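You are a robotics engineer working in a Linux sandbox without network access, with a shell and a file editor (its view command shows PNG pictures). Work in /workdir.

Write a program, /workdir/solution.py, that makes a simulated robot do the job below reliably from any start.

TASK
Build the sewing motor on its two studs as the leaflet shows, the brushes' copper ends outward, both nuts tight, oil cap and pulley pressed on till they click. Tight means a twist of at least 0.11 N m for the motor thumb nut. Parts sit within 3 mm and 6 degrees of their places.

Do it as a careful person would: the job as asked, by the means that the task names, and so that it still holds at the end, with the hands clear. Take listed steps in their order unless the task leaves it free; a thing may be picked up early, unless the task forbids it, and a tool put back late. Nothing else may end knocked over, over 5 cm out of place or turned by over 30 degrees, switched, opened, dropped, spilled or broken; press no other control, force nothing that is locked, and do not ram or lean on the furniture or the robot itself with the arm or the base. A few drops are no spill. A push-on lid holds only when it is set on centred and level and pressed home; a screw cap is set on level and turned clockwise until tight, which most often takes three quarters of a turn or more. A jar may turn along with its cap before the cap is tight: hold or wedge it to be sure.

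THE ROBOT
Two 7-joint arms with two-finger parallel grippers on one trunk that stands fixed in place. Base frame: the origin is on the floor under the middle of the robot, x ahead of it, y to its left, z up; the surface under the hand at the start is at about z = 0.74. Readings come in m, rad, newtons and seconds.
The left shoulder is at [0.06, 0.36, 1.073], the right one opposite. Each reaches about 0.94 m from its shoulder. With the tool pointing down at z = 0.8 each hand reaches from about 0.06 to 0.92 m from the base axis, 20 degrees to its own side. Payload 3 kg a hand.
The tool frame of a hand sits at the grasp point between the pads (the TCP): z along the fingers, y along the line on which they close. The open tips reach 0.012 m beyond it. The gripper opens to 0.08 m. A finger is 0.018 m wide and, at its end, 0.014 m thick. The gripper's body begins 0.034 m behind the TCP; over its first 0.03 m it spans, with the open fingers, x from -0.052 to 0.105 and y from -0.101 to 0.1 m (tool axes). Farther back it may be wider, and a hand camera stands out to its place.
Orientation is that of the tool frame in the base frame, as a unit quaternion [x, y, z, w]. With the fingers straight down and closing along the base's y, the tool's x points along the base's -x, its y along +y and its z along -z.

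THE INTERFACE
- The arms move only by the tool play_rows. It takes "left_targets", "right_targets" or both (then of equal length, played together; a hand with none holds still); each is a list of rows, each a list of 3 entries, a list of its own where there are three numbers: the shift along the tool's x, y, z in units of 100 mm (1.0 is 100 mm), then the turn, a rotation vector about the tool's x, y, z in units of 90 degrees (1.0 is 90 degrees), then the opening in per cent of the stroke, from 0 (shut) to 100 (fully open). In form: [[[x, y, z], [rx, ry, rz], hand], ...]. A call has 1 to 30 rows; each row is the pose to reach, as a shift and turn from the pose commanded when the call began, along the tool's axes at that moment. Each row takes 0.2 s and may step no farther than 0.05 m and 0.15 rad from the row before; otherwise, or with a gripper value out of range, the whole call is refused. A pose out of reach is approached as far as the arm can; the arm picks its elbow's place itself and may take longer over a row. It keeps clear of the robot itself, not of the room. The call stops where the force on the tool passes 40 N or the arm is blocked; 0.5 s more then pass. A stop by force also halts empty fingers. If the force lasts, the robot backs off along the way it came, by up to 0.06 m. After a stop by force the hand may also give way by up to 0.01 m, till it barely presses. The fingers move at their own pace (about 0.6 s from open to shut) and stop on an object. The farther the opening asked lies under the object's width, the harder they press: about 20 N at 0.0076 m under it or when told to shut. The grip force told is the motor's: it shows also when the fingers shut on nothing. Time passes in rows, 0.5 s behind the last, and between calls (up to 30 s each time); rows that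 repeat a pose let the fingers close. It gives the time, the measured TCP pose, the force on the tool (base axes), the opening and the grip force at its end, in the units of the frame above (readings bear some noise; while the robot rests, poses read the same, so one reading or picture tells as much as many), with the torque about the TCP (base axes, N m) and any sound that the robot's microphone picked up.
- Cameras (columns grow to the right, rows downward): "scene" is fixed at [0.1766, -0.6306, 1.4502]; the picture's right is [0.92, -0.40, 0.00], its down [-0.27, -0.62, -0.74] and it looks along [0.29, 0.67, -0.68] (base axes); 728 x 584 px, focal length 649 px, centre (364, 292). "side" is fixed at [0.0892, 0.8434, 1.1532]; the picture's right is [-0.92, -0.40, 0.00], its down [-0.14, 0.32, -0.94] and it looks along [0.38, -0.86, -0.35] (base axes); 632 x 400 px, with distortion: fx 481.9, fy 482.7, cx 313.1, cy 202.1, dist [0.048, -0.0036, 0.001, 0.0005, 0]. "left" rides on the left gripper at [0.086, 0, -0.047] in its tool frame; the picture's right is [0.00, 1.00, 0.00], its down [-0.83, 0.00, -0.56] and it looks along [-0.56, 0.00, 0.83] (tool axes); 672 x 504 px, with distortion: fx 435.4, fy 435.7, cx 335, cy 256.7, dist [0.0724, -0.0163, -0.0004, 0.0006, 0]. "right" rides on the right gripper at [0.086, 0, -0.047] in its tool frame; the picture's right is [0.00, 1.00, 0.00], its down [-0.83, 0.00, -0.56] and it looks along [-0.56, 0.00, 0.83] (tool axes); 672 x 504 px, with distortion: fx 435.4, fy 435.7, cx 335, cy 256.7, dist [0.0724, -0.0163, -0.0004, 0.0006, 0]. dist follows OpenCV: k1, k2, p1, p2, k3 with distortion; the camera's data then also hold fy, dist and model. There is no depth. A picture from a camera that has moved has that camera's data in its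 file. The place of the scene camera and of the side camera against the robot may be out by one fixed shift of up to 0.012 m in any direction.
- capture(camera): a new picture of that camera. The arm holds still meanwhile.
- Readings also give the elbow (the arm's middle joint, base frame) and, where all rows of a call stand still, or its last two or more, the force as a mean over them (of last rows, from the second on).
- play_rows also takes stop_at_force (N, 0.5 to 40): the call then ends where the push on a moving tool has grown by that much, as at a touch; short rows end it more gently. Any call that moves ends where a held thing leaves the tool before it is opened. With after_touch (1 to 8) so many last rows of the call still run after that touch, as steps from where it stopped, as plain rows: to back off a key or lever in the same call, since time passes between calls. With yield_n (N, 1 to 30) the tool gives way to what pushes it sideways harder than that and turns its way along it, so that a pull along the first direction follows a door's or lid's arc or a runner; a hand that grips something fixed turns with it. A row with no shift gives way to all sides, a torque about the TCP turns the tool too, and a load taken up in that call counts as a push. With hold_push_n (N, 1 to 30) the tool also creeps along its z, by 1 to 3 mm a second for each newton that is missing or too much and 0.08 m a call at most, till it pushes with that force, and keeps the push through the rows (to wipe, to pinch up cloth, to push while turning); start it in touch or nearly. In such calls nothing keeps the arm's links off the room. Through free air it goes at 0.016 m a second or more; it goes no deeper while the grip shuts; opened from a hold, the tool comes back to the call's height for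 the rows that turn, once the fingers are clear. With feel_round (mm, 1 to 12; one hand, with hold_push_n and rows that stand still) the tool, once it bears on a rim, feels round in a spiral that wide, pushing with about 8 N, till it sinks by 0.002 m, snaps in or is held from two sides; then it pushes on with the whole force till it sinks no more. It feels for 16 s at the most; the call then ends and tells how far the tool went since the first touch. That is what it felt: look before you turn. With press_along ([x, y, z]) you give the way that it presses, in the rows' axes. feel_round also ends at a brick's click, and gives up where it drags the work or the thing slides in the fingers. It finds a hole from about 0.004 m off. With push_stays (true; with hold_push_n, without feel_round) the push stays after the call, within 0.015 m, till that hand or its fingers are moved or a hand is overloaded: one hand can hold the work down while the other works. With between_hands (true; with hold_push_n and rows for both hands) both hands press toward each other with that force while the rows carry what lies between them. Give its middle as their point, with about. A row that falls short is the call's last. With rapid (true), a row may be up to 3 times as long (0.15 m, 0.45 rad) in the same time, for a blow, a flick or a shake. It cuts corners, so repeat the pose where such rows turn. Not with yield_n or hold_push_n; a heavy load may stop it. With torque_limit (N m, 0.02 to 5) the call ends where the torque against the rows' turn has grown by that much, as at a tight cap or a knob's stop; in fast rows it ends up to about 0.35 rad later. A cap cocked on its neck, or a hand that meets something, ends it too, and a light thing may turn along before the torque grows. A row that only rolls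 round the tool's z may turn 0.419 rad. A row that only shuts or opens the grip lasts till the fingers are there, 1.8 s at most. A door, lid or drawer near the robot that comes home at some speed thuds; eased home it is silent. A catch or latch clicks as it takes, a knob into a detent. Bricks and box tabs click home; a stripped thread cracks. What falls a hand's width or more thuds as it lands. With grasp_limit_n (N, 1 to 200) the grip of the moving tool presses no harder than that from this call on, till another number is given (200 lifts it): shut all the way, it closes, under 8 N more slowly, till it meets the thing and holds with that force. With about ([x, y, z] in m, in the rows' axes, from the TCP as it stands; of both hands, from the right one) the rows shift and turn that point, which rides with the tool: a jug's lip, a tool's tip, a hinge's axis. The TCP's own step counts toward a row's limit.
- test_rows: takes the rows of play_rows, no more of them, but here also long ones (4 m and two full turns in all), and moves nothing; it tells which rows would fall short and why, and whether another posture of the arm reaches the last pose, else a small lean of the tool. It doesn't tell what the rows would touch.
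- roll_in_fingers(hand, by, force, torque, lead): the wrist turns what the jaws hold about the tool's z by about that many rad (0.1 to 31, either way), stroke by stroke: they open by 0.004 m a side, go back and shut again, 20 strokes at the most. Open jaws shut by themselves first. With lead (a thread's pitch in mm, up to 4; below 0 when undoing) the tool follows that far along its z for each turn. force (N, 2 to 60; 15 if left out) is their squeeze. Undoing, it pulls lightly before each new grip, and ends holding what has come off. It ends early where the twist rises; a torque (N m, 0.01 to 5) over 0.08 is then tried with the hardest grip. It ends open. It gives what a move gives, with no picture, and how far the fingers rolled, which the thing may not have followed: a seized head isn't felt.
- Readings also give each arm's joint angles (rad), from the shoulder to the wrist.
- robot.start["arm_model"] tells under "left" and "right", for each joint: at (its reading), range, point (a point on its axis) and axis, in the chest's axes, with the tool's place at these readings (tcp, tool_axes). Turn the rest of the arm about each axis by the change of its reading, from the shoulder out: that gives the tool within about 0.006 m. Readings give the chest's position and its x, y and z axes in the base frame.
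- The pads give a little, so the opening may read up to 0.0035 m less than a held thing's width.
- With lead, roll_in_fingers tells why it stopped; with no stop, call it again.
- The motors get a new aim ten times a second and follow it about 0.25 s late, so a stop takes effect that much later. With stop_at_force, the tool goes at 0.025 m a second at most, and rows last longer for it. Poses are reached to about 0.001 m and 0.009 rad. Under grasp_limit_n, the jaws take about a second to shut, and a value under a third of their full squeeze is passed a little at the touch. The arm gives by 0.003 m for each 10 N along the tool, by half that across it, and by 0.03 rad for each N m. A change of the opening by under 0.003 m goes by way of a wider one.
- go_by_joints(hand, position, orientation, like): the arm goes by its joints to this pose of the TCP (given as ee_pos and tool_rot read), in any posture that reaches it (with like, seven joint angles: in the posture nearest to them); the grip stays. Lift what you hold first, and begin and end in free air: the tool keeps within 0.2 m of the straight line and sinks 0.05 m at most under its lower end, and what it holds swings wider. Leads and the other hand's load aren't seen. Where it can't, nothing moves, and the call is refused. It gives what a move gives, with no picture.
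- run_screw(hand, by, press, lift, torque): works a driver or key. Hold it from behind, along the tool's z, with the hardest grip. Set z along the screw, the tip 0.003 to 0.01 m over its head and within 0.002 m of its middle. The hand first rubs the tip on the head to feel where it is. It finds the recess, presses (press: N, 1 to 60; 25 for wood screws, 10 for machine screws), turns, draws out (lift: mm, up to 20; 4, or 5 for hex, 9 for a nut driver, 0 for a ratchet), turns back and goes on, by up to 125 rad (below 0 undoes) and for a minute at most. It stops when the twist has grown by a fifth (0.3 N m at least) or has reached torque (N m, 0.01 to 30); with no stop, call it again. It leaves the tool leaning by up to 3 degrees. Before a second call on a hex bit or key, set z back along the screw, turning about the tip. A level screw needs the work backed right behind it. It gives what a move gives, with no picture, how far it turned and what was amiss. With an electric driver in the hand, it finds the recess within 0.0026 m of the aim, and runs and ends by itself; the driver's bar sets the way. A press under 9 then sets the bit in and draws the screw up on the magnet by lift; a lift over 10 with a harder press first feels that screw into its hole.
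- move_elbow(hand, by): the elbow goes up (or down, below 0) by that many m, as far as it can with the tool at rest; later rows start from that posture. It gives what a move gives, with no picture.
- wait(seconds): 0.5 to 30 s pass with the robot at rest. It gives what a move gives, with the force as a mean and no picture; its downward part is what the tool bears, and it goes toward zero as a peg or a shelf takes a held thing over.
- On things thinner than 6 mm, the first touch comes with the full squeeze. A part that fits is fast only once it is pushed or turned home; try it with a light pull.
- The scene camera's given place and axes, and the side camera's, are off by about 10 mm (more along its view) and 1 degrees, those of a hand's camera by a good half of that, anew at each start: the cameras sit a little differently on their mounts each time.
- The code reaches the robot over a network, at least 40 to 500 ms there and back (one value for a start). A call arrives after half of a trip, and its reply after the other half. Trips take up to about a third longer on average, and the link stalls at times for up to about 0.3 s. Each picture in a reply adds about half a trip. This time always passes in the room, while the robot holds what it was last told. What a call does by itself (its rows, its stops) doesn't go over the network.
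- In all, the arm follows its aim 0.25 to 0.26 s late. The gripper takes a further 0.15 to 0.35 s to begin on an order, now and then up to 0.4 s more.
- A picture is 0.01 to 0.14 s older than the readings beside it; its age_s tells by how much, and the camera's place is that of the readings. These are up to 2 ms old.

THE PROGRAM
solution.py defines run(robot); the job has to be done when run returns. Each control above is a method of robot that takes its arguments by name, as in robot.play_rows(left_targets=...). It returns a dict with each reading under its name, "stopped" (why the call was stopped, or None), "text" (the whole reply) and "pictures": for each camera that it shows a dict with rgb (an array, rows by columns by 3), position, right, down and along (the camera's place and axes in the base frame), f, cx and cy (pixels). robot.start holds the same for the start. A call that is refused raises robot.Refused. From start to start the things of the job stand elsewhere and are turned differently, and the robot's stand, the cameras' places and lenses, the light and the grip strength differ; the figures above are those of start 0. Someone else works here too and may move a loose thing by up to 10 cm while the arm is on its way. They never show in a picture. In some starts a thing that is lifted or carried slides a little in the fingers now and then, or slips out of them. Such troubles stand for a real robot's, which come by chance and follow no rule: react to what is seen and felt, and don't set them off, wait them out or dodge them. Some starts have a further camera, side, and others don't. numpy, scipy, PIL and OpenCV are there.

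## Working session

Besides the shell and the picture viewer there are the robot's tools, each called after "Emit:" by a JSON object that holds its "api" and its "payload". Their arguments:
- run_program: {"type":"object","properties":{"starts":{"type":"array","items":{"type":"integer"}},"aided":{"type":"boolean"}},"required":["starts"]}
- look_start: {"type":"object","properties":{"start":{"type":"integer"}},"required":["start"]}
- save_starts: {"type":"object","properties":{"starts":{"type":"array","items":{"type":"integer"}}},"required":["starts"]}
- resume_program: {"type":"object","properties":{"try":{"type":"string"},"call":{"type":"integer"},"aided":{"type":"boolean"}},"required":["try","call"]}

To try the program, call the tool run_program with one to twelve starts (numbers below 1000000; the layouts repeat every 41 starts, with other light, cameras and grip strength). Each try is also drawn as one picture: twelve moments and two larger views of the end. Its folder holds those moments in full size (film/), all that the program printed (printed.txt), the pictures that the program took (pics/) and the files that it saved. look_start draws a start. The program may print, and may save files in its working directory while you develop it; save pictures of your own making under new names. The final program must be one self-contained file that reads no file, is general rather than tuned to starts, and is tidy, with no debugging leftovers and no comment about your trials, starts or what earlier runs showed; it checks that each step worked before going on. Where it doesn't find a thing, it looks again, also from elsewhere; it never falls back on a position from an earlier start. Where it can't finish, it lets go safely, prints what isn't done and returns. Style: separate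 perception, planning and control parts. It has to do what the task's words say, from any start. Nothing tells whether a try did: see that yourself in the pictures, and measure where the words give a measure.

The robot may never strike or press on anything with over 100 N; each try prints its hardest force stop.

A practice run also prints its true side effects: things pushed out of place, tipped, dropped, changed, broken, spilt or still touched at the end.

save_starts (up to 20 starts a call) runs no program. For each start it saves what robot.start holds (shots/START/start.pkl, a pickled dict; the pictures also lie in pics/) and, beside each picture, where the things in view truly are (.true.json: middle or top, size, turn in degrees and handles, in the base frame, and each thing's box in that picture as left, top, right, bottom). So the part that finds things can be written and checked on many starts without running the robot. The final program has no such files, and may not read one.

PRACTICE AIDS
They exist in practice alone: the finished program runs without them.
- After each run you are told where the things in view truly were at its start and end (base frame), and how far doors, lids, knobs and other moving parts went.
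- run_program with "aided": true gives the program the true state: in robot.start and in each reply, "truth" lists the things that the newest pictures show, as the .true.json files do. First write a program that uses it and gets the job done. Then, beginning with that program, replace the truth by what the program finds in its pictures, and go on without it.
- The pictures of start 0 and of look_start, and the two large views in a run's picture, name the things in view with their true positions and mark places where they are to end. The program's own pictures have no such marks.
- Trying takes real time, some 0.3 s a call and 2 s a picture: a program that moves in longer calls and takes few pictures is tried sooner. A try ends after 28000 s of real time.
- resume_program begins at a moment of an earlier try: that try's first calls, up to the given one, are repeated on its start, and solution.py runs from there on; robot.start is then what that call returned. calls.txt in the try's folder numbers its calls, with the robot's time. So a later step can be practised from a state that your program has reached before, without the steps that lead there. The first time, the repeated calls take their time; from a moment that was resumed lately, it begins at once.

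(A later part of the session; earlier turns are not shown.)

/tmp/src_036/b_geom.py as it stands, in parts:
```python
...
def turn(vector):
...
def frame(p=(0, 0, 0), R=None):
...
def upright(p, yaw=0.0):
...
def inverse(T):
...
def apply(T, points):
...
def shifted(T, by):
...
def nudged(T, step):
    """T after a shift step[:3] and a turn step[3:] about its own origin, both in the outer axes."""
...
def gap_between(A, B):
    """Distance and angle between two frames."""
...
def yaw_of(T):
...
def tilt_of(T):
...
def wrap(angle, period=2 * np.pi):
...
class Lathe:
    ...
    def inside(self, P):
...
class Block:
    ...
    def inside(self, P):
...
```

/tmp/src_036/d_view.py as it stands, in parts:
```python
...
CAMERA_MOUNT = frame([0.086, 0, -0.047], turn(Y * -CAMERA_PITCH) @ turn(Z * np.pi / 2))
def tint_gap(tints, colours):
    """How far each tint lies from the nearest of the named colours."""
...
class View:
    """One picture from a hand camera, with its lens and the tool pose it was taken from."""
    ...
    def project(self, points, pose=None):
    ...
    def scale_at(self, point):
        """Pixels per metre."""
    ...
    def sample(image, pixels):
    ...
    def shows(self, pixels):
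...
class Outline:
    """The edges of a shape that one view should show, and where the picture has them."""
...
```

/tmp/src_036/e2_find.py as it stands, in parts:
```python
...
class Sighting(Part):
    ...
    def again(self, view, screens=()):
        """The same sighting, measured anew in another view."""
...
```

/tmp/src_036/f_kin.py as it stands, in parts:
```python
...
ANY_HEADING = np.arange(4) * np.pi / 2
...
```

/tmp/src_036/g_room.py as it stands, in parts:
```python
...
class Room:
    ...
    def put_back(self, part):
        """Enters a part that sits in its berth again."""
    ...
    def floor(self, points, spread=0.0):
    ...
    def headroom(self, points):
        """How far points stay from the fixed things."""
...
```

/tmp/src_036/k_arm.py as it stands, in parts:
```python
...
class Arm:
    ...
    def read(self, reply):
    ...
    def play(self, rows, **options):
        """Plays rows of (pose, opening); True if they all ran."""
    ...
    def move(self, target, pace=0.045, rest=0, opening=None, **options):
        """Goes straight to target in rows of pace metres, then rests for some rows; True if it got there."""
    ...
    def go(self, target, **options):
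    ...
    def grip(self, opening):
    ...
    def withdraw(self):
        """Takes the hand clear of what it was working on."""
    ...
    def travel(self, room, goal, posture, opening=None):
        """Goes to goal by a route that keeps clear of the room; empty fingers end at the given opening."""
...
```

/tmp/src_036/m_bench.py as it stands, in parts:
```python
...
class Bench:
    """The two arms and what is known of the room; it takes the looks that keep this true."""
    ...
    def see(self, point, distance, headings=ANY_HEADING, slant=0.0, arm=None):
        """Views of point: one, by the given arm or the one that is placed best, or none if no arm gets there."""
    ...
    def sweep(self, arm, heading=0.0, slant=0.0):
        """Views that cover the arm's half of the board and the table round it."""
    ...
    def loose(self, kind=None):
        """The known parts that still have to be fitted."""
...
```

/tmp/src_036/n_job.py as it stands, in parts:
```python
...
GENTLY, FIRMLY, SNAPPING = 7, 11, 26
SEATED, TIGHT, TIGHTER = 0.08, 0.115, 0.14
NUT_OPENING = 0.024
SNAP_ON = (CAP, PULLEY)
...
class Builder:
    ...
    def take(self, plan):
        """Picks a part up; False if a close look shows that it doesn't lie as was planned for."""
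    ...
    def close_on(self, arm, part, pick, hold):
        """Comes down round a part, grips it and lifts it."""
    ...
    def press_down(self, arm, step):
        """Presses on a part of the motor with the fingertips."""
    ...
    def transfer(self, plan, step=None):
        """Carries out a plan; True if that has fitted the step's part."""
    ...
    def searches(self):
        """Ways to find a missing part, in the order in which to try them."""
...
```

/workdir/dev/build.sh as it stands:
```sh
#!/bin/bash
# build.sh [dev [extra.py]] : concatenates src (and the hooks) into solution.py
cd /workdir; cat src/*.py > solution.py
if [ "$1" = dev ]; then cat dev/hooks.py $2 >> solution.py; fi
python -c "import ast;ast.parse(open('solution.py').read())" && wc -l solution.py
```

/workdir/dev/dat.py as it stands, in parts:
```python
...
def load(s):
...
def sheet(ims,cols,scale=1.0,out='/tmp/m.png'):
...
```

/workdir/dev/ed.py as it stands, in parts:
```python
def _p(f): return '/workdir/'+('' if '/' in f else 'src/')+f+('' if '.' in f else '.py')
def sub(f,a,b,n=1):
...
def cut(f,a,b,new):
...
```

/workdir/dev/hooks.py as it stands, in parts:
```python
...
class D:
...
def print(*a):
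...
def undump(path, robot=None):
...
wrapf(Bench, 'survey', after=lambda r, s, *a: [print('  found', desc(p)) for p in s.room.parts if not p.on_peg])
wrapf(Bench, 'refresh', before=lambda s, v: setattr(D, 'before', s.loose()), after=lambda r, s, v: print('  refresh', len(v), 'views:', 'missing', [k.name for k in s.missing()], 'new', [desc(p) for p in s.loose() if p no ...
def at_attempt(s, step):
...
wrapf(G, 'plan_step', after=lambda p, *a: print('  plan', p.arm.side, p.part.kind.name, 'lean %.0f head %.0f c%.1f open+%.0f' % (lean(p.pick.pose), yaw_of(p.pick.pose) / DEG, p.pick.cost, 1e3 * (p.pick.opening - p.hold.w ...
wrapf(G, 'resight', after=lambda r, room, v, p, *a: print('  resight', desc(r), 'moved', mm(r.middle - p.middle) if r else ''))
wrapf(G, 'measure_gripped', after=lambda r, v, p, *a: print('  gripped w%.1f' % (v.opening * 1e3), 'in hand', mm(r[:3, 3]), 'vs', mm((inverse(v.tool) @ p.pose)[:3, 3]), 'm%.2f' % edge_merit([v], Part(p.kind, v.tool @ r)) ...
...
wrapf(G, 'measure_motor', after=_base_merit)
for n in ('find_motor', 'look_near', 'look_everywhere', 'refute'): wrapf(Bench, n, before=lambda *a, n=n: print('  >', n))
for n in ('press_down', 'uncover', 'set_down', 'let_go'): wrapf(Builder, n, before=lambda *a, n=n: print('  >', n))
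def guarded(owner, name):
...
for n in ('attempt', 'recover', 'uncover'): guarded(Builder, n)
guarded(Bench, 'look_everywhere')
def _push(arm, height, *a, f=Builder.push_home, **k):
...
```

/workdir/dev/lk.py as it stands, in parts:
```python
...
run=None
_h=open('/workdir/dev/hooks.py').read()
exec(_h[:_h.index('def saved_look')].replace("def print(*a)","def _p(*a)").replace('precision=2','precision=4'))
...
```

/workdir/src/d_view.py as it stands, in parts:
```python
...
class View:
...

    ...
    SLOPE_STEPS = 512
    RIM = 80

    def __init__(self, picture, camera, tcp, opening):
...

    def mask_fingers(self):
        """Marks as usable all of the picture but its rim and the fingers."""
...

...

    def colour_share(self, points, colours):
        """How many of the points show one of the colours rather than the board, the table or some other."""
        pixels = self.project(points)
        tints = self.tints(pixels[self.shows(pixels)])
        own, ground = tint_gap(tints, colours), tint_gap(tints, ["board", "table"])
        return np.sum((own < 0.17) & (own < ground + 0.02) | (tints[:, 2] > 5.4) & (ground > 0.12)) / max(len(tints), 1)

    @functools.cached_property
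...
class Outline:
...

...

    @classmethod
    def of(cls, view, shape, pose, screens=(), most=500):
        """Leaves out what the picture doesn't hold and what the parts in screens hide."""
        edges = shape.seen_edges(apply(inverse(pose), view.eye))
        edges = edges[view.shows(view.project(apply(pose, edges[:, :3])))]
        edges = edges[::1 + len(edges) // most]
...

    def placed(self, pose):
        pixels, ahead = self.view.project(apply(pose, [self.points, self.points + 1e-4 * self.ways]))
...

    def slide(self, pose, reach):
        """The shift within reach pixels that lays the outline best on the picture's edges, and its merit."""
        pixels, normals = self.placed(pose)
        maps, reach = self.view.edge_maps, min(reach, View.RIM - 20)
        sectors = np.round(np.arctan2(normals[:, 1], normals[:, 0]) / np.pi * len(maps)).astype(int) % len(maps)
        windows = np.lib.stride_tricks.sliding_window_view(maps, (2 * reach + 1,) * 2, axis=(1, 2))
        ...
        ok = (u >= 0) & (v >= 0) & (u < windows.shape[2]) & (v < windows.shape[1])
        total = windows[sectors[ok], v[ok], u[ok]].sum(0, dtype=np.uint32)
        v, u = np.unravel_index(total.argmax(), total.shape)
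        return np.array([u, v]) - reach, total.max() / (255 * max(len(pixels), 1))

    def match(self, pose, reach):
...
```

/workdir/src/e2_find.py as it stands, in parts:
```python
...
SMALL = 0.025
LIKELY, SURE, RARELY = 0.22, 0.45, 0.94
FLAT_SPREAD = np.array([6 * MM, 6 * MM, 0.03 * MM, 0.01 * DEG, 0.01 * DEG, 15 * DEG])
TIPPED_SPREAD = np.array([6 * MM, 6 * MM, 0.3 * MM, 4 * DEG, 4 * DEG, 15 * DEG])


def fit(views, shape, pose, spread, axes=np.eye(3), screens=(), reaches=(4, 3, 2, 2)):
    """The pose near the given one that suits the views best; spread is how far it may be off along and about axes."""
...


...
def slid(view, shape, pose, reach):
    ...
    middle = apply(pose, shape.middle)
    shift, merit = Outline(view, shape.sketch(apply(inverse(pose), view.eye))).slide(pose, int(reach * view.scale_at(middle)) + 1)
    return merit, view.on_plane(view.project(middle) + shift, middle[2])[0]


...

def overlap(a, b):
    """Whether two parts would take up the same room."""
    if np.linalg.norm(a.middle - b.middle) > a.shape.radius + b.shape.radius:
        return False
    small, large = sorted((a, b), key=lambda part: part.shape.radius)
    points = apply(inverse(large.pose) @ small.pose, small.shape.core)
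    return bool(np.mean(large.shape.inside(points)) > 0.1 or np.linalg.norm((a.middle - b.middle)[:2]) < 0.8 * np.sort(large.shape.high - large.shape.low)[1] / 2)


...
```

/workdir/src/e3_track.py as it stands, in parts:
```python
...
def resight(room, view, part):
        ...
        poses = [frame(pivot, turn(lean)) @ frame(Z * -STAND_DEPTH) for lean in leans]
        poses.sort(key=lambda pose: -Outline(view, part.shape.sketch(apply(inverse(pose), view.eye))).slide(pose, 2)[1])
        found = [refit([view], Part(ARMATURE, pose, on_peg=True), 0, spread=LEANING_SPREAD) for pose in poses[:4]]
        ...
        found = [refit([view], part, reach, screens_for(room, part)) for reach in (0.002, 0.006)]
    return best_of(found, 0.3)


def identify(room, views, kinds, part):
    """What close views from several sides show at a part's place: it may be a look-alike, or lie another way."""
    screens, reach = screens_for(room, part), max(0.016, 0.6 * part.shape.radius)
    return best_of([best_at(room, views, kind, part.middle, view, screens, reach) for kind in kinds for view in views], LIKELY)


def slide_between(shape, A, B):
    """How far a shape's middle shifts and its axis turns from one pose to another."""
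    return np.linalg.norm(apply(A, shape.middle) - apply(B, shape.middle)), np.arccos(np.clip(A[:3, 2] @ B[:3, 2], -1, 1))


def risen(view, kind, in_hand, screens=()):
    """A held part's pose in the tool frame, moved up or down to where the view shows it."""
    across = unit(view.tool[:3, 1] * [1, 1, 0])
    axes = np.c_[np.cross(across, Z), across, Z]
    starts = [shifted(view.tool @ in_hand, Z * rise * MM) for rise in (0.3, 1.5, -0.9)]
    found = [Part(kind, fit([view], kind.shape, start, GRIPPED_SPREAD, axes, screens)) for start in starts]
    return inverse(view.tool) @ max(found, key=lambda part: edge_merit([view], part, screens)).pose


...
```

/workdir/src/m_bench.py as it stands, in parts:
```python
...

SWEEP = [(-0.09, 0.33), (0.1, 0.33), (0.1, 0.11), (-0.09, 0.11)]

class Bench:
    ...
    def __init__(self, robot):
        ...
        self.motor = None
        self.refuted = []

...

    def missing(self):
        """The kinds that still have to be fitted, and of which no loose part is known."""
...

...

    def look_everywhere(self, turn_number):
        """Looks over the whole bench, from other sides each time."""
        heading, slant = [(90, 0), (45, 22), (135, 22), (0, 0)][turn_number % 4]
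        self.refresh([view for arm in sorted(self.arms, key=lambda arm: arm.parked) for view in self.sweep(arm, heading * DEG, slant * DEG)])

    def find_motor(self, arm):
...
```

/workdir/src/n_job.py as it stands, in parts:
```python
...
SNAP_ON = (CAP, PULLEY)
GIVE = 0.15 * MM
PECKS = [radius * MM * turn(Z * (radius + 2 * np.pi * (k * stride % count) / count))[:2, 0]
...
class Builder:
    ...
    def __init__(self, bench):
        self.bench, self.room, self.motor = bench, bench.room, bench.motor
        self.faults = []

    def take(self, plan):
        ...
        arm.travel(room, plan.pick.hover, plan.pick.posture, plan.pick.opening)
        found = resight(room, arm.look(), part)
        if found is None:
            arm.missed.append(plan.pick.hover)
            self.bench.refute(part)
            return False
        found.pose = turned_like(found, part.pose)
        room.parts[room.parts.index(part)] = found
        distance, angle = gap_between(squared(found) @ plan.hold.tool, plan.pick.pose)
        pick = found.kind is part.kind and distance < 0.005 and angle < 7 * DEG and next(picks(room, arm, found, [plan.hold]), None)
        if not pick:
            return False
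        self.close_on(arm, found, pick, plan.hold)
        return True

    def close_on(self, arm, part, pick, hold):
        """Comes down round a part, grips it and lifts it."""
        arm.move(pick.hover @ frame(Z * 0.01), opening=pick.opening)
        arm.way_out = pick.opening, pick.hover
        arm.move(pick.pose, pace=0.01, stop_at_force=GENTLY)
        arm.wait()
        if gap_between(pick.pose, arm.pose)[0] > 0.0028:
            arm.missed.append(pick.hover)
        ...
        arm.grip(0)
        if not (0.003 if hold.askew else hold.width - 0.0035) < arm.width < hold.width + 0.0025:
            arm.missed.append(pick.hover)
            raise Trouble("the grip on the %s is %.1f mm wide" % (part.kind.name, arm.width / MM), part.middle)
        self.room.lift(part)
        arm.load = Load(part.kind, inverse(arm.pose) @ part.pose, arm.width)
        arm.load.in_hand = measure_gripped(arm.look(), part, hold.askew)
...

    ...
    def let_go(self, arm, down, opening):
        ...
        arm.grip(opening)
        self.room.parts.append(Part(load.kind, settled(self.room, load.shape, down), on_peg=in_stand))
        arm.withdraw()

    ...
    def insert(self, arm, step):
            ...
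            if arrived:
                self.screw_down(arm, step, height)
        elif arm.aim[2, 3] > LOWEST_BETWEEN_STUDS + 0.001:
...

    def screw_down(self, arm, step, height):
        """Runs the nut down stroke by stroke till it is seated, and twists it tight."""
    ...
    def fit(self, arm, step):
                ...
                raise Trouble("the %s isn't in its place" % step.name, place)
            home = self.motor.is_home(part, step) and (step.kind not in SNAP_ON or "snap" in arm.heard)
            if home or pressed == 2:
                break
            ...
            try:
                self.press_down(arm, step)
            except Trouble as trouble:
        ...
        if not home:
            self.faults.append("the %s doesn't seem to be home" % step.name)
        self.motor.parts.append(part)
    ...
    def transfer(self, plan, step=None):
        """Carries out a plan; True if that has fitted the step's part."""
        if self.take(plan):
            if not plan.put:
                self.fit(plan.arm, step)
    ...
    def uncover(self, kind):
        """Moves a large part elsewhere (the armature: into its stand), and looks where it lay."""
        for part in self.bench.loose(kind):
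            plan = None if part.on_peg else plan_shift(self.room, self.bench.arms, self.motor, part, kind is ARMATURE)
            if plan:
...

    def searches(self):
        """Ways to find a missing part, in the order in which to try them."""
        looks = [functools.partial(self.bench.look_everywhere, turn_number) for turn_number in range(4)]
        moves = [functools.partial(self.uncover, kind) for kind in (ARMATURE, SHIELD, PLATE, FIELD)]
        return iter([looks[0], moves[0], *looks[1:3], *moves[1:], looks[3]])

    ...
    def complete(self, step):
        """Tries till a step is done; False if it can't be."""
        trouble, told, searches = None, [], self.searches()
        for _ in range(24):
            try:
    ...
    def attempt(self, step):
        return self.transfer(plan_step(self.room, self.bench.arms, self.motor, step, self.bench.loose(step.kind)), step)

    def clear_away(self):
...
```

```bash
cd /workdir; cat > /tmp/e2.py <<'E'
exec(open('/workdir/dev/ed.py').read())
# ---- views
sub('d_view','''    def colour_share(self, points, colours):
        """How many of the points show one of the colours rather than the board, the table or some other."""
        pixels = self.project(points)
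        tints = self.tints(pixels[self.shows(pixels)])
        own, ground = tint_gap(tints, colours), tint_gap(tints, ["board", "table"])
        return np.sum((own < 0.17) & (own < ground + 0.02) | (tints[:, 2] > 5.4) & (ground > 0.12)) / max(len(tints), 1)
''','''    def coloured(self, pixels, colours):
        """For each pixel, whether it has one of the colours rather than that of the board, the table or some other."""
        tints = self.tints(pixels)
        own, ground = tint_gap(tints, colours), tint_gap(tints, ["board", "table"])
        return (own < 0.17) & (own < ground + 0.02) | (tints[:, 2] > 5.4) & (ground > 0.12)

    def colour_share(self, points, colours):
        """How many of the points show one of the colours."""
        pixels = self.project(points)
        hits = self.coloured(pixels[self.shows(pixels)], colours)
        return hits.sum() / max(len(hits), 1)
''')
sub('d_view','''    def mask_fingers(self):''','''    def shrunk(self, share):
        """The same view with a coarser picture."""
        right, down, along = (self.tool @ CAMERA_MOUNT)[:3, :3].T
        (f, fy), (cx, cy) = self.focal * share, (self.centre + 0.5) * share - 0.5
        rgb = cv2.resize(self.rgb, None, fx=share, fy=share, interpolation=cv2.INTER_AREA)
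        picture = dict(rgb=rgb, right=right, down=down, along=along, f=f, fy=fy, cx=cx, cy=cy, dist=self.dist)
        return View(picture, self.camera, self.tool[:3, 3], self.opening)

    def mask_fingers(self):''')
sub('d_view','''    def slide(self, pose, reach):
        """The shift within reach pixels that lays the outline best on the picture's edges, and its merit."""
        pixels, normals = self.placed(pose)
        maps, reach = self.view.edge_maps, min(reach, View.RIM - 20)
''','''    def responses(self, pose, reach):
        """For each shift of up to reach pixels: how well the outline then lies on the picture's edges (0 to 1)."""
        pixels, normals = self.placed(pose)
        maps = self.view.edge_maps
''')
sub('d_view','''        total = windows[sectors[ok], v[ok], u[ok]].sum(0, dtype=np.uint32)
        v, u = np.unravel_index(total.argmax(), total.shape)
        return np.array([u, v]) - reach, total.max() / (255 * max(len(pixels), 1))
''','''        return windows[sectors[ok], v[ok], u[ok]].sum(0, dtype=np.uint32) / (255 * max(len(pixels), 1))

    def slide(self, pose, reach):
        """The shift within reach pixels that lays the outline best on the picture's edges, and its merit."""
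        merits = self.responses(pose, min(reach, View.REACH))
        v, u = np.unravel_index(merits.argmax(), merits.shape)
        return np.array([u, v]) - len(merits) // 2, merits.max()
''')
sub('d_view','    RIM = 80\n','    RIM, REACH = 80, 60\n')
sub('d_view','''    def placed(self, pose):''','''    @classmethod
    def sketch(cls, view, shape, pose):
        return cls(view, shape.sketch(apply(inverse(pose), view.eye)))

    def placed(self, pose):''')
sub('e2_find','Outline(view, shape.sketch(apply(inverse(pose), view.eye))).slide','Outline.sketch(view, shape, pose).slide')
sub('e3_track','Outline(view, part.shape.sketch(apply(inverse(pose), view.eye))).slide','Outline.sketch(view, part.shape, pose).slide')
open('/workdir/src/e2_find.py','a').write('''

def attitudes(kind, step):
    """Axes spread evenly over all the ways that a kind can be turned."""
    return [turn(Z * bearing) @ turn(Y * tilt) @ turn(Z * roll) for tilt in np.arange(step / 2, np.pi, step)
            for bearing in np.linspace(0, 2 * np.pi, int(2 * np.pi * np.sin(tilt) / step) + 1, endpoint=False)
            for roll in np.arange(0, kind.period or step, step)]


def coloured_places(views, kind, spot):
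    """The places round and over spot at which the views agree best on a kind's colours."""
    radius = kind.shape.radius
    pitch, half = max(radius / 14, 0.0008), 0.012 + 0.7 * radius
    across, heights = np.arange(-half, half, pitch), np.arange(TABLE_Z, BOARD_Z + 0.045 + radius, pitch)
    places = np.stack(np.meshgrid(spot[0] + across, spot[1] + across, heights), -1).reshape(-1, 3)
    shares = 1
    for view in views:
        pixels = np.indices(view.usable.shape[::-1]).T
        marks = view.coloured(pixels.reshape(-1, 2), kind.colours).reshape(view.usable.shape).astype(np.float32)
        shares = shares * (0.2 + view.sample(cv2.GaussianBlur(marks, (0, 0), 0.4 * radius * view.scale_at(spot)), view.project(places)))
    return places[np.argsort(-shares)[:25000]]


def tumbled_guesses(room, views, kind, spot):
    """Rough poses for a part that lies any way round near spot, on the ground or on other things; the best first."""
    shape, places, found = kind.shape, coloured_places(views, kind, spot), []
    middle, heights = places.mean(0), places[:, 2] - room.floor(places, -shape.radius)
    shifts = [np.round(view.project(places) - view.project(middle)).astype(int) for view in views]
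    reaches = [min(np.abs(shift).max(), View.REACH) for shift in shifts]
    cells = [np.clip(shift + reach, 0, 2 * reach) @ [1, 2 * reach + 1] for shift, reach in zip(shifts, reaches)]
    for R in attitudes(kind, (20 if kind is BRUSH else 15) * DEG):
        pose = frame(middle - R @ shape.middle, R)
        merits = sum(Outline.sketch(view, shape, pose).responses(pose, reach).take(cell) for view, reach, cell in zip(views, reaches, cells))
        merits *= heights + ((shape.points - shape.middle) @ R[2]).min() > -0.15 * shape.radius
        found.append((merits.max(), shifted(pose, places[merits.argmax()] - middle)))
    return [pose for _, pose in sorted(found, key=lambda guess: -guess[0])]


def tumbled_at(room, views, kind, spot, known):
    """The best sighting near spot of a part that leans or lies on something; it takes views from two sides or more."""
    shape, found = kind.shape, []
    views = sorted(seen_in(views, spot), key=lambda view: -view.scale_at(spot))[:3]
    if len(views) < 2:
        return None
    screens = [part for part in known if np.linalg.norm(part.middle - spot) < 0.13 and part.kind is not EMPTY_PEG]
    coarse, finer = ([view.shrunk(min(1, size / (shape.radius * view.scale_at(spot)))) for view in views] for size in (16, 36))
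    guesses = (Part(kind, pose) for pose in tumbled_guesses(room, coarse, kind, spot)[:200])
    for part in itertools.islice((guess for guess in guesses if not any(sunk_in(guess, other) for other in screens)), 14):
        for seen, reaches in ((coarse, (3, 2, 2)), (finer, (3, 2, 2)), (views, (3, 2, 2))):
            part.pose = fit(seen, shape, part.pose, TUMBLED_SPREAD, screens=screens, reaches=reaches)
        if room.headroom(apply(part.pose, shape.points)).min() > -0.002 and not any(sunk_in(part, other) for other in screens):
            part.merit = SELDOM * merit_of(views, part, screens)
            found.append(part)
    return best_of(found)
''')
sub('e2_find','LIKELY, SURE, RARELY = 0.22, 0.45, 0.94','LIKELY, FAIR, SURE = 0.22, 0.3, 0.45\nRARELY, SELDOM = 0.94, 0.88')
sub('e2_find','''4 * DEG, 4 * DEG, 15 * DEG])
''','''4 * DEG, 4 * DEG, 15 * DEG])
TUMBLED_SPREAD = np.array([6 * MM] * 3 + [15 * DEG] * 3)
''')
sub('e2_find','''def overlap(a, b):
    """Whether two parts would take up the same room."""
    if np.linalg.norm(a.middle - b.middle) > a.shape.radius + b.shape.radius:
        return False
    small, large = sorted((a, b), key=lambda part: part.shape.radius)
    points = apply(inverse(large.pose) @ small.pose, small.shape.core)
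    return bool(np.mean(large.shape.inside(points)) > 0.1 or np.linalg.norm((a.middle - b.middle)[:2]) < 0.8 * np.sort(large.shape.high - large.shape.low)[1] / 2)
''','''def sunk_in(a, b):
    """Whether two parts would take up the same room."""
    if np.linalg.norm(a.middle - b.middle) > a.shape.radius + b.shape.radius:
        return False
    small, large = sorted((a, b), key=lambda part: part.shape.radius)
    return bool(np.mean(large.shape.inside(apply(inverse(large.pose) @ small.pose, small.shape.core))) > 0.1)


def overlap(a, b):
    """Whether two parts can't both lie on the ground where they are thought to."""
    large = max(a.shape, b.shape, key=lambda shape: shape.radius)
    return sunk_in(a, b) or bool(np.linalg.norm((a.middle - b.middle)[:2]) < 0.4 * np.sort(large.high - large.low)[1])
''')
E
python /tmp/e2.py; bash dev/build.sh; cat dev/p0.py; ls runs/036_start*/drops | wc -l; grep -h DROP runs/036_start{199,200,201,202,203}/log.txt | cut -c1-260 | grep -E "FOUND0|FOUND[23]" 
```

```text
2693 solution.py
exec(open('/workdir/dev/all.py').read()); sys.path.insert(0,'/workdir/dev')
from dat import *
TR=pickle.load(open('/workdir/dev/truth.pkl','rb'))
def views_of(s,mounts=None):
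    cams={h:Camera(h) for h in ('left','right')}; V=[]
    if mounts:
        for h in cams: cams[h].mount=mounts[h]
    for c in load(s):
        v=View(c,cams[c['hand']],c['tcp'][:3,3],c['width']); v.tag=c['tag']; v.of=c.get('of'); v.truth=c['truth']; V.append(v)
    return cams,V
def tget(s,n): return [t for t in TR[s] if n in t['name']]
def tboard(s): return frame(np.array(tget(s,'fan')[0]['centre'])*[1,1,0]+[0.015,0.125,BOARD_Z])
def tbase(s):
    b=tget(s,'lower')[0]; return upright([*b['centre'][:2],BOARD_Z],b['yaw']*DEG)
def draw(v,items,zoom=1,box=None,gamma=0.7,screens=()):
    im=(255*(v.rgb/255.)**gamma).astype(np.uint8)
    im[cv2.morphologyEx(v.usable,cv2.MORPH_GRADIENT,np.ones((2,2),np.uint8))>0]=(0,255,255)
    o=np.zeros(2)
    if box is not None:
        c,r=box; o=np.round(np.array(c)-r); im=cv2.warpAffine(im,np.array([[1,0,-o[0]],[0,1,-o[1]]],float),(2*r,2*r))
    im=cv2.resize(im,None,fx=zoom,fy=zoom,interpolation=cv2.INTER_CUBIC)
    for sh,T in items:
        O=Outline.of(v,sh,T,screens,most=3000)
        if len(O.points)<2: continue
        s=O.support(T)
        for p,w in zip(O.placed(T)[0],s): cv2.circle(im,tuple(np.round(((p-o+0.5)*zoom-0.5)*8).astype(int)),6,(0,255,0) if w>0.3 else (255,0,255),-1,cv2.LINE_AA,3)
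    return im
CAL=pickle.load(open('/workdir/dev/cal.pkl','rb')) if os.path.exists('/workdir/dev/cal.pkl') else {}
def calviews(s):
    cams,V=views_of(s,CAL[s]['mounts'])
    for v,T in zip(V,CAL[s]['tools']): v.tool=T
    return cams,V
def nearviews(name):
    C=pickle.load(open('/workdir/dev/near.pkl','rb')); out=[]
    for s,i,t,f,png,m,h in C[[k for k in C if name in k][0]]:
        v=View.__new__(View); v.__dict__.update(f); v.rgb=cv2.imdecode(png,1); v.camera=Camera(h); v.camera.mount=m; v.mask_fingers(); v.s=s; v.of=t; out.append(v)
    return out
90
[ 975 1796] DROP fan from h184 v0.15 motor 2 looks [969, 972, 975] TRUE went 38 z40 tilt 52 base [-34.1 -21. ] FOUND2 ['fan at [261.  224.3  -7.7] tilt 180 yaw 180 m0.22 truth-[ 105.  -237.3   47.7] tilt52']
[ 118  208] DROP pulley from h178 v0.18 motor 112 looks [108, 111, 114] NOTRUTH FOUND2 ['pulley at [ 422.2 -121.5    7.9] tilt 0 yaw 0 m0.40 ']
[ 640  930] DROP fan from h186 v0.02 motor 0 looks [634, 637, 640] TRUE went 2 z42 tilt 16 base [2.1 0.6] FOUND0 []
[1075 1684] DROP upper shield from h196 v0.15 motor 22 looks [1069, 1072, 1075] TRUE went 99 z12 tilt 0 base [-83.2  87.9] FOUND2 ['upper shield at [313.7  81.   12.3] tilt 0 yaw 31 m0.54 truth-[ 0.3 -0.  -0.3] tilt0']
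[  99  199] DROP pulley from h131 v0.04 motor 267 looks [81, 84, 95] NOTRUTH FOUND0 []
[ 169  380] DROP oil wick from h187 v0.06 motor 1 looks [163, 166, 169] TRUE went 10 z35 tilt 0 base [-4.9 -8.6] FOUND0 []
[ 488 1048] DROP thrust washer from h185 v0.07 motor 2 looks [482, 485, 488] TRUE went 8 z34 tilt 0 base [-4.9 -8.6] FOUND0 []
[ 665 1334] DROP carbon brush from h191 v0.03 motor 17 looks [657, 660, 665] TRUE went 2 z38 tilt 0 base [-3.  15.8] FOUND0 []
[ 714 1426] DROP upper shield from h197 v0.14 motor 1 looks [708, 711, 714] TRUE went 137 z12 tilt 180 base [ -28.1 -133.6] FOUND0 []
[ 286  567] DROP upper shield from h198 v0.08 motor 1 looks [280, 283, 286] TRUE went 129 z12 tilt 180 base [ -60.6 -112.8] FOUND0 []
[ 478  912] DROP pulley from h190 v0.06 motor 5 looks [468, 471, 474] NOTRUTH FOUND0 []
[ 616 1108] DROP oil wick from h181 v0.07 motor 105 looks [610, 613, 616] TRUE went 47 z9 tilt 27 base [ 111.1 -102.8] FOUND0 []
[ 409  636] DROP fan from h186 v0.07 motor 1 looks [403, 406, 409] TRUE went 25 z46 tilt 0 base [-25.9  -0.6] FOUND2 ['fan at [263.1 210.5  -7.7] tilt 180 yaw 180 m0.22 truth-[ 208.9 -200.5   53.7] tilt0']
[ 879 1357] DROP stud sleeve from h188 v0.04 motor 28 looks [873, 876, 879] TRUE went 233 z6 tilt 90 base [-199.8  -50.4] FOUND3 ['stud sleeve at [ 530.1 -162.3    5.8] tilt 90 yaw 171 m0.52 truth-[0.9 1.3 0.2] tilt90']
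[1007 1543] DROP oil wick from h186 v0.01 motor 1 looks [999, 1004, 1007] TRUE went 2 z44 tilt 48 base [2.3 0.9] FOUND0 []
```

```bash
cd /workdir; cat > /tmp/e3.py <<'E'
exec(open('/workdir/dev/ed.py').read())
cut('e3_track','def identify(','def slide_between','''def identify(room, views, kinds, part):
    """What close views from several sides show at a part's place: it may be a look-alike, or lie another way."""
    screens, reach = screens_for(room, part), max(0.016, 0.6 * part.shape.radius)
    found = best_of(best_at(room, views, kind, part.middle, view, screens, reach) for kind in kinds for view in views)
    if len(views) > 2 and not best_of([found], SURE):
        found = best_of([found] + [tumbled_at(room, views, kind, part.middle, screens) for kind in kinds])
    return best_of([found], FAIR)


def find_tumbled(room, views, kind, known):
    """A part of a kind that leans on something or lies on the motor's base; None if the views show none."""
    masks = [part for part in known if part.kind is not BASE or set(kind.colours) & set(BASE.colours)]
    spots = []
    for spot, _ in likely_spots(kind, busy_spots(room, views, masks)):
        spots += [spot] * all(np.linalg.norm(spot - other) > 0.012 + 0.4 * kind.shape.radius for other in spots)
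    return best_of((tumbled_at(room, views, kind, spot, known) for spot in spots[:3]), FAIR)


''')
sub('e3_track','return best_of(found, 0.3)','return best_of(found, FAIR)')
sub('m_bench','''SWEEP = [''','''SIDE_SLANT = 38 * DEG
SWEEP = [''')
cut('m_bench','    def missing(self):','    def look_everywhere','''    def wanted(self):
        return [step.kind for step in STEPS[len(self.motor.parts) - 1:]]

    def missing(self):
        """The kinds that still have to be fitted, and of which no loose part is known."""
        wanted = self.wanted()
        for part in self.loose():
            if part.kind in wanted:
                wanted.remove(part.kind)
        return wanted

    def refresh(self, views, thorough=False):
        """Checks the loose parts against the views, and finds those that are missing or have moved into sight.

        A large part that the views don't bear out is forgotten; a small one is kept for a closer look.
        """
        room, unseen = self.room, []
        for part in (part for part in self.loose() if not part.on_peg):
            near = seen_in(views, part.middle, part.shape.radius)
            if near and refit(near, part, 0.003, screens_for(room, part)).merit > LIKELY:
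                continue
            part.sure &= not near
            room.parts.remove(part) if near and part.shape.radius > SMALL else unseen.append(part)
        for berth in room.berths:
            found = berth.kind in self.missing() and first(resight(room, view, berth) for view in seen_in(views, berth.middle))
            if found and found.merit > SURE and not any(overlap(found, part) for part in self.loose()):
                room.put_back(found)
        phantoms = [part for part in self.refuted if sum(overlap(part, other) for other in self.refuted) > 1]
        for found in find_parts(room, views, self.missing() + [part.kind for part in unseen], room.parts + phantoms):
            gaps = {part: np.linalg.norm(part.middle - found.middle) for part in unseen if part.kind is found.kind and part in room.parts}
            if found.kind not in self.missing() and found.merit > SURE and min(gaps.values(), default=np.inf) < 0.13:
                room.parts.remove(min(gaps, key=gaps.get))
            if found.kind in self.missing():
                room.parts.append(found)
        for kind in set(self.missing()) if thorough else ():
            room.parts += filter(None, [find_tumbled(room, views, kind, room.parts + phantoms)])

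    def examine(self, part, kinds=None):
        """Looks closely, from two or three sides, at what lies in a loose part's place, and enters that instead."""
        room, views, found = self.room, [], None
        kinds = kinds or [kind for kind in look_alikes(part.kind) if kind in self.wanted()]
        distance = 0.14 + 2 * part.shape.radius
        for count in (1, 2, 3):
            views += self.see(part.middle, distance, open_sides(room, part, distance, SIDE_SLANT, views), SIDE_SLANT)
            found = identify(room, views, kinds, part) if count > 1 else None
            if found and found.merit > SURE:
                break
        room.parts.remove(part)
        if found:
            found.sure = True
            room.parts.append(found)
        else:
            self.refuted.append(part)
            self.look_near(part.middle)

    def examined(self, kind):
        """The loose parts of a kind, after a close look at those that need one."""
        for part in self.loose(kind):
            if not part.sure and part in self.room.parts:
                self.examine(part)
        return [part for part in self.loose(kind) if part.sure]

    def examine_look_alikes(self, kind):
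        """Looks closely at the parts for which one of this kind may have been taken."""
        for other in (other for other in look_alikes(kind) if other is not kind):
            for part in self.loose(other):
                part.sure = False
            self.examined(other)

    def doubt(self, part):
        """Follows up a look from over a part that didn't bear it out; one on a peg is given three such looks."""
        self.doubted.append(part)
        if not part.on_peg and part.shape.radius < SMALL:
            self.examine(part)
        elif not part.on_peg or self.doubted.count(part) > 2:
            self.room.parts.remove(part)
            self.look_near(part.middle)

    def look_near(self, place):
        """Looks over the ground round a place where a part was last: from above, and while that leaves a doubt, from two sides."""
        point, views, known = np.array([*place[:2], BOARD_Z]), [], list(self.room.parts)
        away = np.arctan2(*(point - self.motor.base.middle)[1::-1])
        for count, (headings, slant) in enumerate(((ANY_HEADING, 0), ([away + 60 * DEG], 26), ([away - 60 * DEG], 26))):
            weak = [part for part in self.loose() if part not in known and part.merit < SURE]
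            if not views or weak or self.missing():
                views += self.see(point, 0.32, headings, slant * DEG)
                self.room.parts = [part for part in self.room.parts if part not in weak]
                self.refresh(views, count == 2)

''')
sub('m_bench','self.refuted = []','self.doubted, self.refuted = [], []')
sub('m_bench','''        self.refresh([view for arm in sorted(self.arms, key=lambda arm: arm.parked) for view in self.sweep(arm, heading * DEG, slant * DEG)])
''','''        arms = sorted(self.arms, key=lambda arm: arm.parked)
        self.refresh([view for arm in arms for view in self.sweep(arm, heading * DEG, slant * DEG)], thorough=True)
''')
# ---- the job
cut('n_job','        found = resight(room, arm.look(), part)','    def close_on','''        found = resight(room, arm.look(), part)
        if found is None:
            arm.missed.append(plan.pick.hover)
            self.bench.doubt(part)
            return False
        found.pose = turned_like(found, part.pose)
        room.parts[room.parts.index(part)] = found
        distance, angle = gap_between(squared(found) @ plan.hold.tool, plan.pick.pose)
        pick = distance < 0.005 and angle < 7 * DEG and next(picks(room, arm, found, [plan.hold]), None)
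        if not pick:
            return False
        self.close_on(arm, found, pick, plan.hold)
        felt = min(look_alikes(part.kind), key=lambda kind: abs(PINCHES[kind][0].width - PAD_GIVE - arm.width))
        if felt is not part.kind and not plan.hold.askew:
            arm.withdraw()
            self.bench.examine(found, [felt])
            return False
        self.lift(arm, found, pick, plan.hold)
        return True

''')
sub('n_job','"""Comes down round a part, grips it and lifts it."""','"""Comes down round a part and grips it."""')
sub('n_job','''        if not (0.003 if hold.askew else hold.width - 0.0035) < arm.width < hold.width + 0.0025:
            arm.missed.append(pick.hover)
            raise Trouble("the grip on the %s is %.1f mm wide" % (part.kind.name, arm.width / MM), part.middle)
        self.room.lift(part)
''','''        if not (0.003 if hold.askew else hold.width - 0.004) < arm.width < hold.width + 0.0025:
            arm.missed.append(pick.hover)
            raise Trouble("the grip on the %s is %.1f mm wide" % (part.kind.name, arm.width / MM), part.middle)

    def lift(self, arm, part, pick, hold):
        """Measures how a part that has been gripped sits in the hand, and takes it off the ground."""
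        self.room.lift(part)
''')
sub('n_job','''        arm.move(pick.hover @ frame(Z * 0.01), opening=pick.opening)
''','''        part.sure = part.on_peg
        arm.move(pick.hover @ frame(Z * 0.01), opening=pick.opening)
''')
sub('n_job','''        self.room.parts.append(Part(load.kind, settled(self.room, load.shape, down), on_peg=in_stand))
''','''        sure = load.shape.radius > SMALL and tilt_of(down) < 0.5 * DEG
        self.room.parts.append(Part(load.kind, settled(self.room, load.shape, down), in_stand, sure))
''')
sub('n_job','GIVE = 0.15 * MM','GIVE, PAD_GIVE = 0.15 * MM, 1.1 * MM')
sub('n_job','self.faults = []','self.faults, self.tightened = [], set()')
sub('n_job','self.screw_down(arm, step, height)','self.screw_down(arm, step)')
cut('n_job','    def screw_down','    def fit(','''    def round_nut(self, arm, step):
        """Opens the fingers and looks for the pose in which they are centred on the nut's stud, at the height of its seat."""
        arm.grip(NUT_OPENING)
        view = arm.look()
        measure_motor(view, self.motor)
        seat = self.motor.seat(step)
        miss = (seat - view.tool)[:3, 3] + Z * (step.tips + FINGER_TIP)
        return nudged(arm.aim, np.r_[miss, Z * wrap(yaw_of(seat) - yaw_of(arm.aim), np.pi)])

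    def screw_down(self, arm, step):
        """Runs a nut that stands on its stud down stroke by stroke till it is seated, and twists it tight."""
        middle = self.round_nut(arm, step)

        def grip_anew():
            """Grips the nut at the start of a stroke; where the fingers miss it or strain against it, they are centred again."""
            nonlocal middle
            for missed in range(3):
                if missed or np.linalg.norm(arm.force[:2]) > 3:
                    middle = self.round_nut(arm, step)
                start = middle @ upright((0, 0, 0), -STROKE / 2)
                arm.play([(pose, NUT_OPENING) for pose in (arm.aim, *line_between(arm.aim, start, 5), start)] + [(start, 0)])
                if 0.012 < arm.width < 0.021:
                    return start
            raise Slipped("the fingers lost the %s" % step.name, middle[:3, 3])

        def stopped_by(twist, angle=STROKE, pace=10 * DEG):
            """Turns the nut by one stroke, by pace a row; True if it resists with that twist."""
            start = grip_anew()
            turned = line_between(arm.aim, start @ upright(Z * 0.0008, angle), round(angle / pace))
            return not arm.play([(pose, 0) for pose in turned], torque_limit=twist)

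        seated = any(stopped_by(SEATED) and stopped_by(SEATED, 40 * DEG, 4 * DEG) for _ in range(40))
        if seated and (sum(stopped_by(TIGHTER, 40 * DEG, 2 * DEG) for _ in range(3)) > 1 or stopped_by(TIGHT, 40 * DEG, 2 * DEG)):
            self.tightened.add(step)
        arm.grip(NUT_OPENING)
        arm.move(middle)

    def drive_home(self, arm, step):
        """Goes back to a part of the motor: to screw a nut down, or to press on any other part with the fingertips."""
        opening, tips = (NUT_OPENING + 0.004, step.tips) if step.kind is NUT else (step.straddle, 0)
        planned, seat = self.motor.seat(step), plan_seating(self.room, arm, self.motor, step)[1]
        arm.travel(self.room, seat.hover, seat.posture, opening)
        measure_motor(arm.look(), self.motor)
        over = shifted(arm.aim, (self.motor.way_in(step) - planned)[:3, 3] * [1, 1, 0])
        arm.go(over)
        arm.way_out = opening, over
        height = max(planned[2, 3] + tips + FINGER_TIP, LOWEST_BETWEEN_STUDS)
        force = SNAPPING if step.kind in SNAP_ON else FIRMLY
        if arm.move(shifted(over, Z * (height - over[2, 3])), pace=0.005, stop_at_force=force) and step.kind is NUT:
            self.screw_down(arm, step)

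    def is_fast(self, arm, step):
        """Whether a nut has been felt to be tight, or a part that snaps on has been heard to; the others only rest in place."""
        return step in self.tightened if step.kind is NUT else step.kind not in SNAP_ON or "snap" in arm.heard

''')
sub('n_job','''(step.kind not in SNAP_ON or "snap" in arm.heard)
''','''self.is_fast(arm, step)
''')
sub('n_job','self.press_down(arm, step)','self.drive_home(arm, step)')
sub('n_job','''"the %s doesn't seem to be home" % step.name''','''"the %s doesn't seem to be home%s" % (step.name, " and tight" * (step.kind is NUT))''')
sub('n_job','''        if self.take(plan):
''','''        if not plan.part.sure:
            self.bench.examine(plan.part)
        elif self.take(plan):
''')
sub('n_job','for part in self.bench.loose(kind):\n            plan','for part in self.bench.examined(kind):\n            plan')
sub('n_job','''    def searches(self):
        """Ways to find a missing part, in the order in which to try them."""
''','''    def searches(self, missing):
        """Ways to find a part of a missing kind, in the order in which to try them."""
        alikes = functools.partial(self.bench.examine_look_alikes, missing)
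''')
sub('n_job','iter([looks[0], moves[0]','iter([alikes, looks[0], moves[0]')
sub('n_job','self.searches()\n        for _ in range(24)','self.searches(step.kind)\n        for _ in range(40)')
sub('n_job','''        return self.transfer(plan_step(self.room, self.bench.arms, self.motor, step, self.bench.loose(step.kind)), step)
''','''        """One move towards fitting a step's part; True if it is then fitted."""
        parts = self.bench.examined(step.kind)
        return bool(parts) and self.transfer(plan_step(self.room, self.bench.arms, self.motor, step, parts), step)
''')
# hooks
sub('dev/hooks.py',"'look_everywhere', 'refute')","'look_everywhere', 'doubt', 'examine_look_alikes')")
sub('dev/hooks.py',"('press_down',","('drive_home', 'round_nut',")
sub('dev/hooks.py',"before=lambda s, v: setattr(D, 'before', s.loose()), after=lambda r, s, v:","before=lambda s, v, *a, **k: setattr(D, 'before', s.loose()), after=lambda r, s, v, *a, **k:")
sub('dev/hooks.py',"wrapf(G, 'resight',","wrapf(Bench, 'examine', before=lambda s, p, *a: print('  > examine', desc(p), [k.name for x in a for k in x]))\nwrapf(G, 'identify', after=lambda r, room, v, k, p: print('  identify', len(v), desc(r), 'TUMBLED' * (r is not None and not isinstance(r, Sighting)), 'moved', mm(r.middle - p.middle) if r else ''))\nwrapf(G, 'resight',")
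sub('dev/hooks.py',"guarded(Bench, 'look_everywhere')","guarded(Bench, 'look_everywhere'); guarded(Bench, 'examine_look_alikes')")
E
python /tmp/e3.py; bash dev/build.sh; cat dev/all.py
cat > dev/t40.py <<'E'
# replays look_near on the artificial drops
exec(open('/workdir/dev/lk.py').read().split("if __name__")[0])
def fix(room,motor):
    for p in room.parts+room.berths+motor.parts:
        if not hasattr(p,'sure'): p.sure=p.on_peg or p.shape.radius>SMALL
def case(f):
    run=f.split('/')[3]; d=undump(f); V=[look(run,n) for n in d['looks']]
    b=Bench.__new__(Bench); b.room,b.motor=V[0].room,V[0].motor; b.refuted=[]; b.doubted=[]; fix(b.room,b.motor); kind=d['kind']
    D.truth=d['all']; it=iter(V); b.see=lambda *a,**k:[next(it)]
    known=list(b.room.parts)
    b.missing=lambda: [] if [p for p in b.loose(kind) if p not in known] else [kind]
    return b,V,d,known
if __name__=='__main__' and sys.argv[0].endswith('t40.py'):
  for f in sorted(glob.glob('/workdir/runs/036_start*/drops/*.pkl'))[int(sys.argv[1])::int(sys.argv[2])]:
    b,V,d,known=case(f); t=time.time()
    if len(V)<3: continue
    b.look_near(d['at']); T=d['true']; new=[p for p in b.loose(d['kind']) if p not in known]
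    err=np.linalg.norm(new[0].middle-T['centre']) if new and T else np.nan
    builtins.print('ok ' if err<0.004 else 'BAD' if T else '?? ',f.split('start')[1][:3],d['looks'],d['kind'].name,'true',(mm(apply(inverse(b.motor.base.pose),T['centre'])),T['tilt']) if T else '',[desc(p)+' T'*(not isinstance(p,Sighting)) for p in new],'%.0fs'%(time.time()-t),flush=True)
E
export OMP_NUM_THREADS=1 OPENBLAS_NUM_THREADS=1; (timeout 550 python dev/t40.py 0 2 > /tmp/o0.txt 2>&1 & timeout 550 python dev/t40.py 1 2 > /tmp/o1.txt 2>&1; wait); cat /tmp/o0.txt /tmp/o1.txt | grep -c "^ok"; cat /tmp/o0.txt /tmp/o1.txt | grep -v "^ok" | cut -c1-250;  cat /tmp/o0.txt /tmp/o1.txt | grep "^ok" | grep " T'" | cut -c1-250
```

```text
2789 solution.py
import glob,pickle,time,sys,json,os
import cv2; cv2.setNumThreads(1)
for f in sorted(glob.glob('/workdir/src/*.py')): exec(compile(open(f).read(),f,'exec'))
np.set_printoptions(precision=4,suppress=True,linewidth=200)
58
BAD 199 [691, 694, 697] oil wick true (array([ 659.3, -467.3, -738. ]), 90) ['oil wick at [448.8 118.7   3.4] tilt 0 yaw -0 m0.74 truth-[ 0.2 -0.7 -0.4] tilt0'] 3s
??  199 [888, 891, 894] thumb nut true  ['thumb nut at [366.5 -70.3   7. ] tilt 0 yaw 0 m0.60 truth-[165.5 -88.7   0. ] tilt0'] 3s
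??  200 [108, 111, 114] pulley true  ['pulley at [ 421.9 -121.5    7.9] tilt 0 yaw 0 m0.41 '] 11s
??  200 [312, 315, 318] thumb nut true  ['thumb nut at [ 447.7 -109.2    7. ] tilt 0 yaw 0 m0.65 '] 1s
??  200 [696, 699, 702] thumb nut true  ['thumb nut at [396.7 -23.4   7. ] tilt 0 yaw 0 m0.60 '] 3s
??  200 [756, 759, 762] thumb nut true  ['thumb nut at [445.2 -21.    7. ] tilt 0 yaw -6 m0.58 '] 3s
BAD 200 [1140, 1143, 1146] brush plate true (array([-6. , 63.5, 21. ]), 156) ['brush plate at [386.7 118.1   8. ] tilt 180 yaw -92 m0.45 truth-[-0.7 -0.1 13. ] tilt156'] 8s
??  201 [81, 84, 95] pulley true  [] 85s
BAD 201 [396, 399, 402] oil wick true (array([-4.9, -8.6, 35. ]), 0) ['oil wick at [299.4 188.4   3.4] tilt 0 yaw -0 m0.75 truth-[-0.4 -0.4 -0.4] tilt0'] 3s
BAD 202 [610, 613, 616] oil wick true (array([ 111.1, -102.8,    9. ]), 27) ['oil wick at [455.   53.2  48.8] tilt 113 yaw -71 m0.32 truth-[ 12.  -62.2 -45.8] tilt180 T'] 22s
??  202 [1030, 1033, 1036] thumb nut true  ['thumb nut at [ 400.6 -126.6   -5. ] tilt 0 yaw 0 m0.52 '] 1s
??  202 [1200, 1203, 1206] thumb nut true  ['thumb nut at [497.9   0.2   7. ] tilt 0 yaw -0 m0.60 '] 1s
BAD 203 [403, 406, 409] fan true (array([-25.9,  -0.6,  46. ]), 0) ['fan at [263.1 210.5  -7.7] tilt 180 yaw 180 m0.22 truth-[ 208.9 -200.5   53.7] tilt0'] 26s
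??  203 [554, 557, 560] thumb nut true  ['thumb nut at [576.9 370.6   7. ] tilt 0 yaw 1 m0.55 '] 5s
BAD 203 [999, 1004, 1007] oil wick true (array([ 2.3,  0.9, 44. ]), 48) ['oil wick at [465.3  16.9  55.4] tilt 112 yaw -149 m0.34 truth-[  3.7  21.1 -11.4] tilt48 T'] 35s
??  199 [918, 921, 924] thumb nut true  ['thumb nut at [363.2 -64.7   7. ] tilt 0 yaw 4 m0.61 truth-[168.8 -94.3   0. ] tilt0'] 9s
??  200 [79, 83, 86] pulley true  ['pulley at [ 338.6 -260.5    7.9] tilt 0 yaw 0 m0.47 '] 6s
??  200 [725, 728, 731] thumb nut true  ['thumb nut at [408.6   0.4   7. ] tilt 0 yaw 2 m0.64 '] 7s
BAD 201 [163, 166, 169] oil wick true (array([-4.9, -8.6, 35. ]), 0) [] 8s
BAD 201 [657, 660, 665] carbon brush true (array([-3. , 15.8, 38. ]), 0) [] 15s
??  202 [468, 471, 474] pulley true  [] 25s
??  202 [1171, 1174, 1177] thumb nut true  ['thumb nut at [ 586.4 -292.4    7. ] tilt 0 yaw 1 m0.58 '] 2s
??  203 [484, 487, 490] pulley true  ['pulley at [398.1 -95.9   7.9] tilt 0 yaw -0 m0.51 '] 3s
ok  199 [969, 972, 975] fan true (array([-34.1, -21. ,  40. ]), 52) ['fan at [365.6 -12.8  40.2] tilt 48 yaw -75 m0.52 truth-[ 0.4 -0.2 -0.2] tilt52 T'] 60s
ok  201 [210, 213, 216] stud sleeve true (array([-278.1,  -87.2,    9. ]), 0) ['stud sleeve at [ 330.5 -170.2    8.9] tilt 0 yaw 2 m0.78 truth-[-0.5  0.2  0.1] tilt0 T'] 11s
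ok  201 [708, 711, 714] upper shield true (array([ -28.1, -133.6,   12. ]), 180) ['upper shield at [407.9  71.9  12.8] tilt 180 yaw 73 m0.49 truth-[ 0.1  0.1 -0.8] tilt180 T'] 82s
ok  202 [280, 283, 286] upper shield true (array([ -60.6, -112.8,   12. ]), 180) ['upper shield at [569.   63.8  12.7] tilt 180 yaw 28 m0.51 truth-[ 0.  -0.8 -0.7] tilt180 T'] 58s
ok  202 [519, 522, 525] thrust washer true (array([-247.3,    0.2,   11. ]), 0) ['thrust washer at [ 558.9 -154.8   10.8] tilt 0 yaw 5 m0.64 truth-[ 0.1 -0.2  0.2] tilt0 T'] 1s
ok  200 [634, 637, 640] fan true (array([ 2.1,  0.6, 42. ]), 16) ['fan at [436.   79.   41.3] tilt 16 yaw -162 m0.70 truth-[ 0.  -0.   0.7] tilt16 T'] 18s
ok  201 [482, 485, 488] thrust washer true (array([-4.9, -8.6, 34. ]), 0) ['thrust washer at [287.2 111.1  37.1] tilt 4 yaw -28 m0.61 truth-[-0.2 -0.1 -3.1] tilt0 T'] 34s
ok  203 [379, 382, 385] fan true (array([-120.1,   16.5,   10. ]), 0) ['fan at [460.2 -84.7  10.3] tilt 0 yaw 0 m0.89 truth-[-0.2 -0.3 -0.3] tilt0 T'] 0s
ok  203 [665, 668, 671] armature true (array([256.5, -57.9,  63. ]), 0) ['armature at [514.3 295.1  63. ] tilt 0 yaw 0 m0.83 truth-[-0.3 -0.1 -0. ] tilt0 T'] 6s
```

```bash
cd /workdir; export OMP_NUM_THREADS=1 OPENBLAS_NUM_THREADS=1; cat > /tmp/a.py <<'E'
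sys_argv=None
exec(open('/workdir/dev/t40.py').read().split("if __name__")[0].replace('.split("',''),globals()) if 0 else None
src=open('/workdir/dev/t40.py').read(); exec(src[:src.rindex("if __name__")])
ims=[]
for f in ['201/drops/0075','202/drops/0462','202/drops/0604','201/drops/0702']:
    fs=sorted(glob.glob('/workdir/runs/036_start'+f[:9]+'/*.pkl')); f=min(fs,key=lambda x:abs(int(x[-8:-4])-int(f[-4:])))
    b,V,d,known=case(f); builtins.print(f,d['kind'].name,d['looks'])
    for v in V:
        im=np.ascontiguousarray(draw(v,[(p.shape,p.pose) for p in known if np.abs(v.project(p.middle)-v.centre).max()<450]))
        for k,(s,vv) in enumerate(likely_spots(d['kind'],busy_spots(b.room,V,known))[:12]):
            if vv is v: cv2.putText(im,str(k),tuple(v.project(s).astype(int)),0,0.6,(255,0,0),2)
        ims.append(im)
sheet(ims,3,0.85)
E
python /tmp/a.py
```

```text
/workdir/runs/036_start201/drops/0077.pkl pulley [81, 84, 95]
/workdir/runs/036_start202/drops/0464.pkl pulley [468, 471, 474]
/workdir/runs/036_start202/drops/0606.pkl oil wick [610, 613, 616]
/workdir/runs/036_start201/drops/0704.pkl upper shield [708, 711, 714]
```

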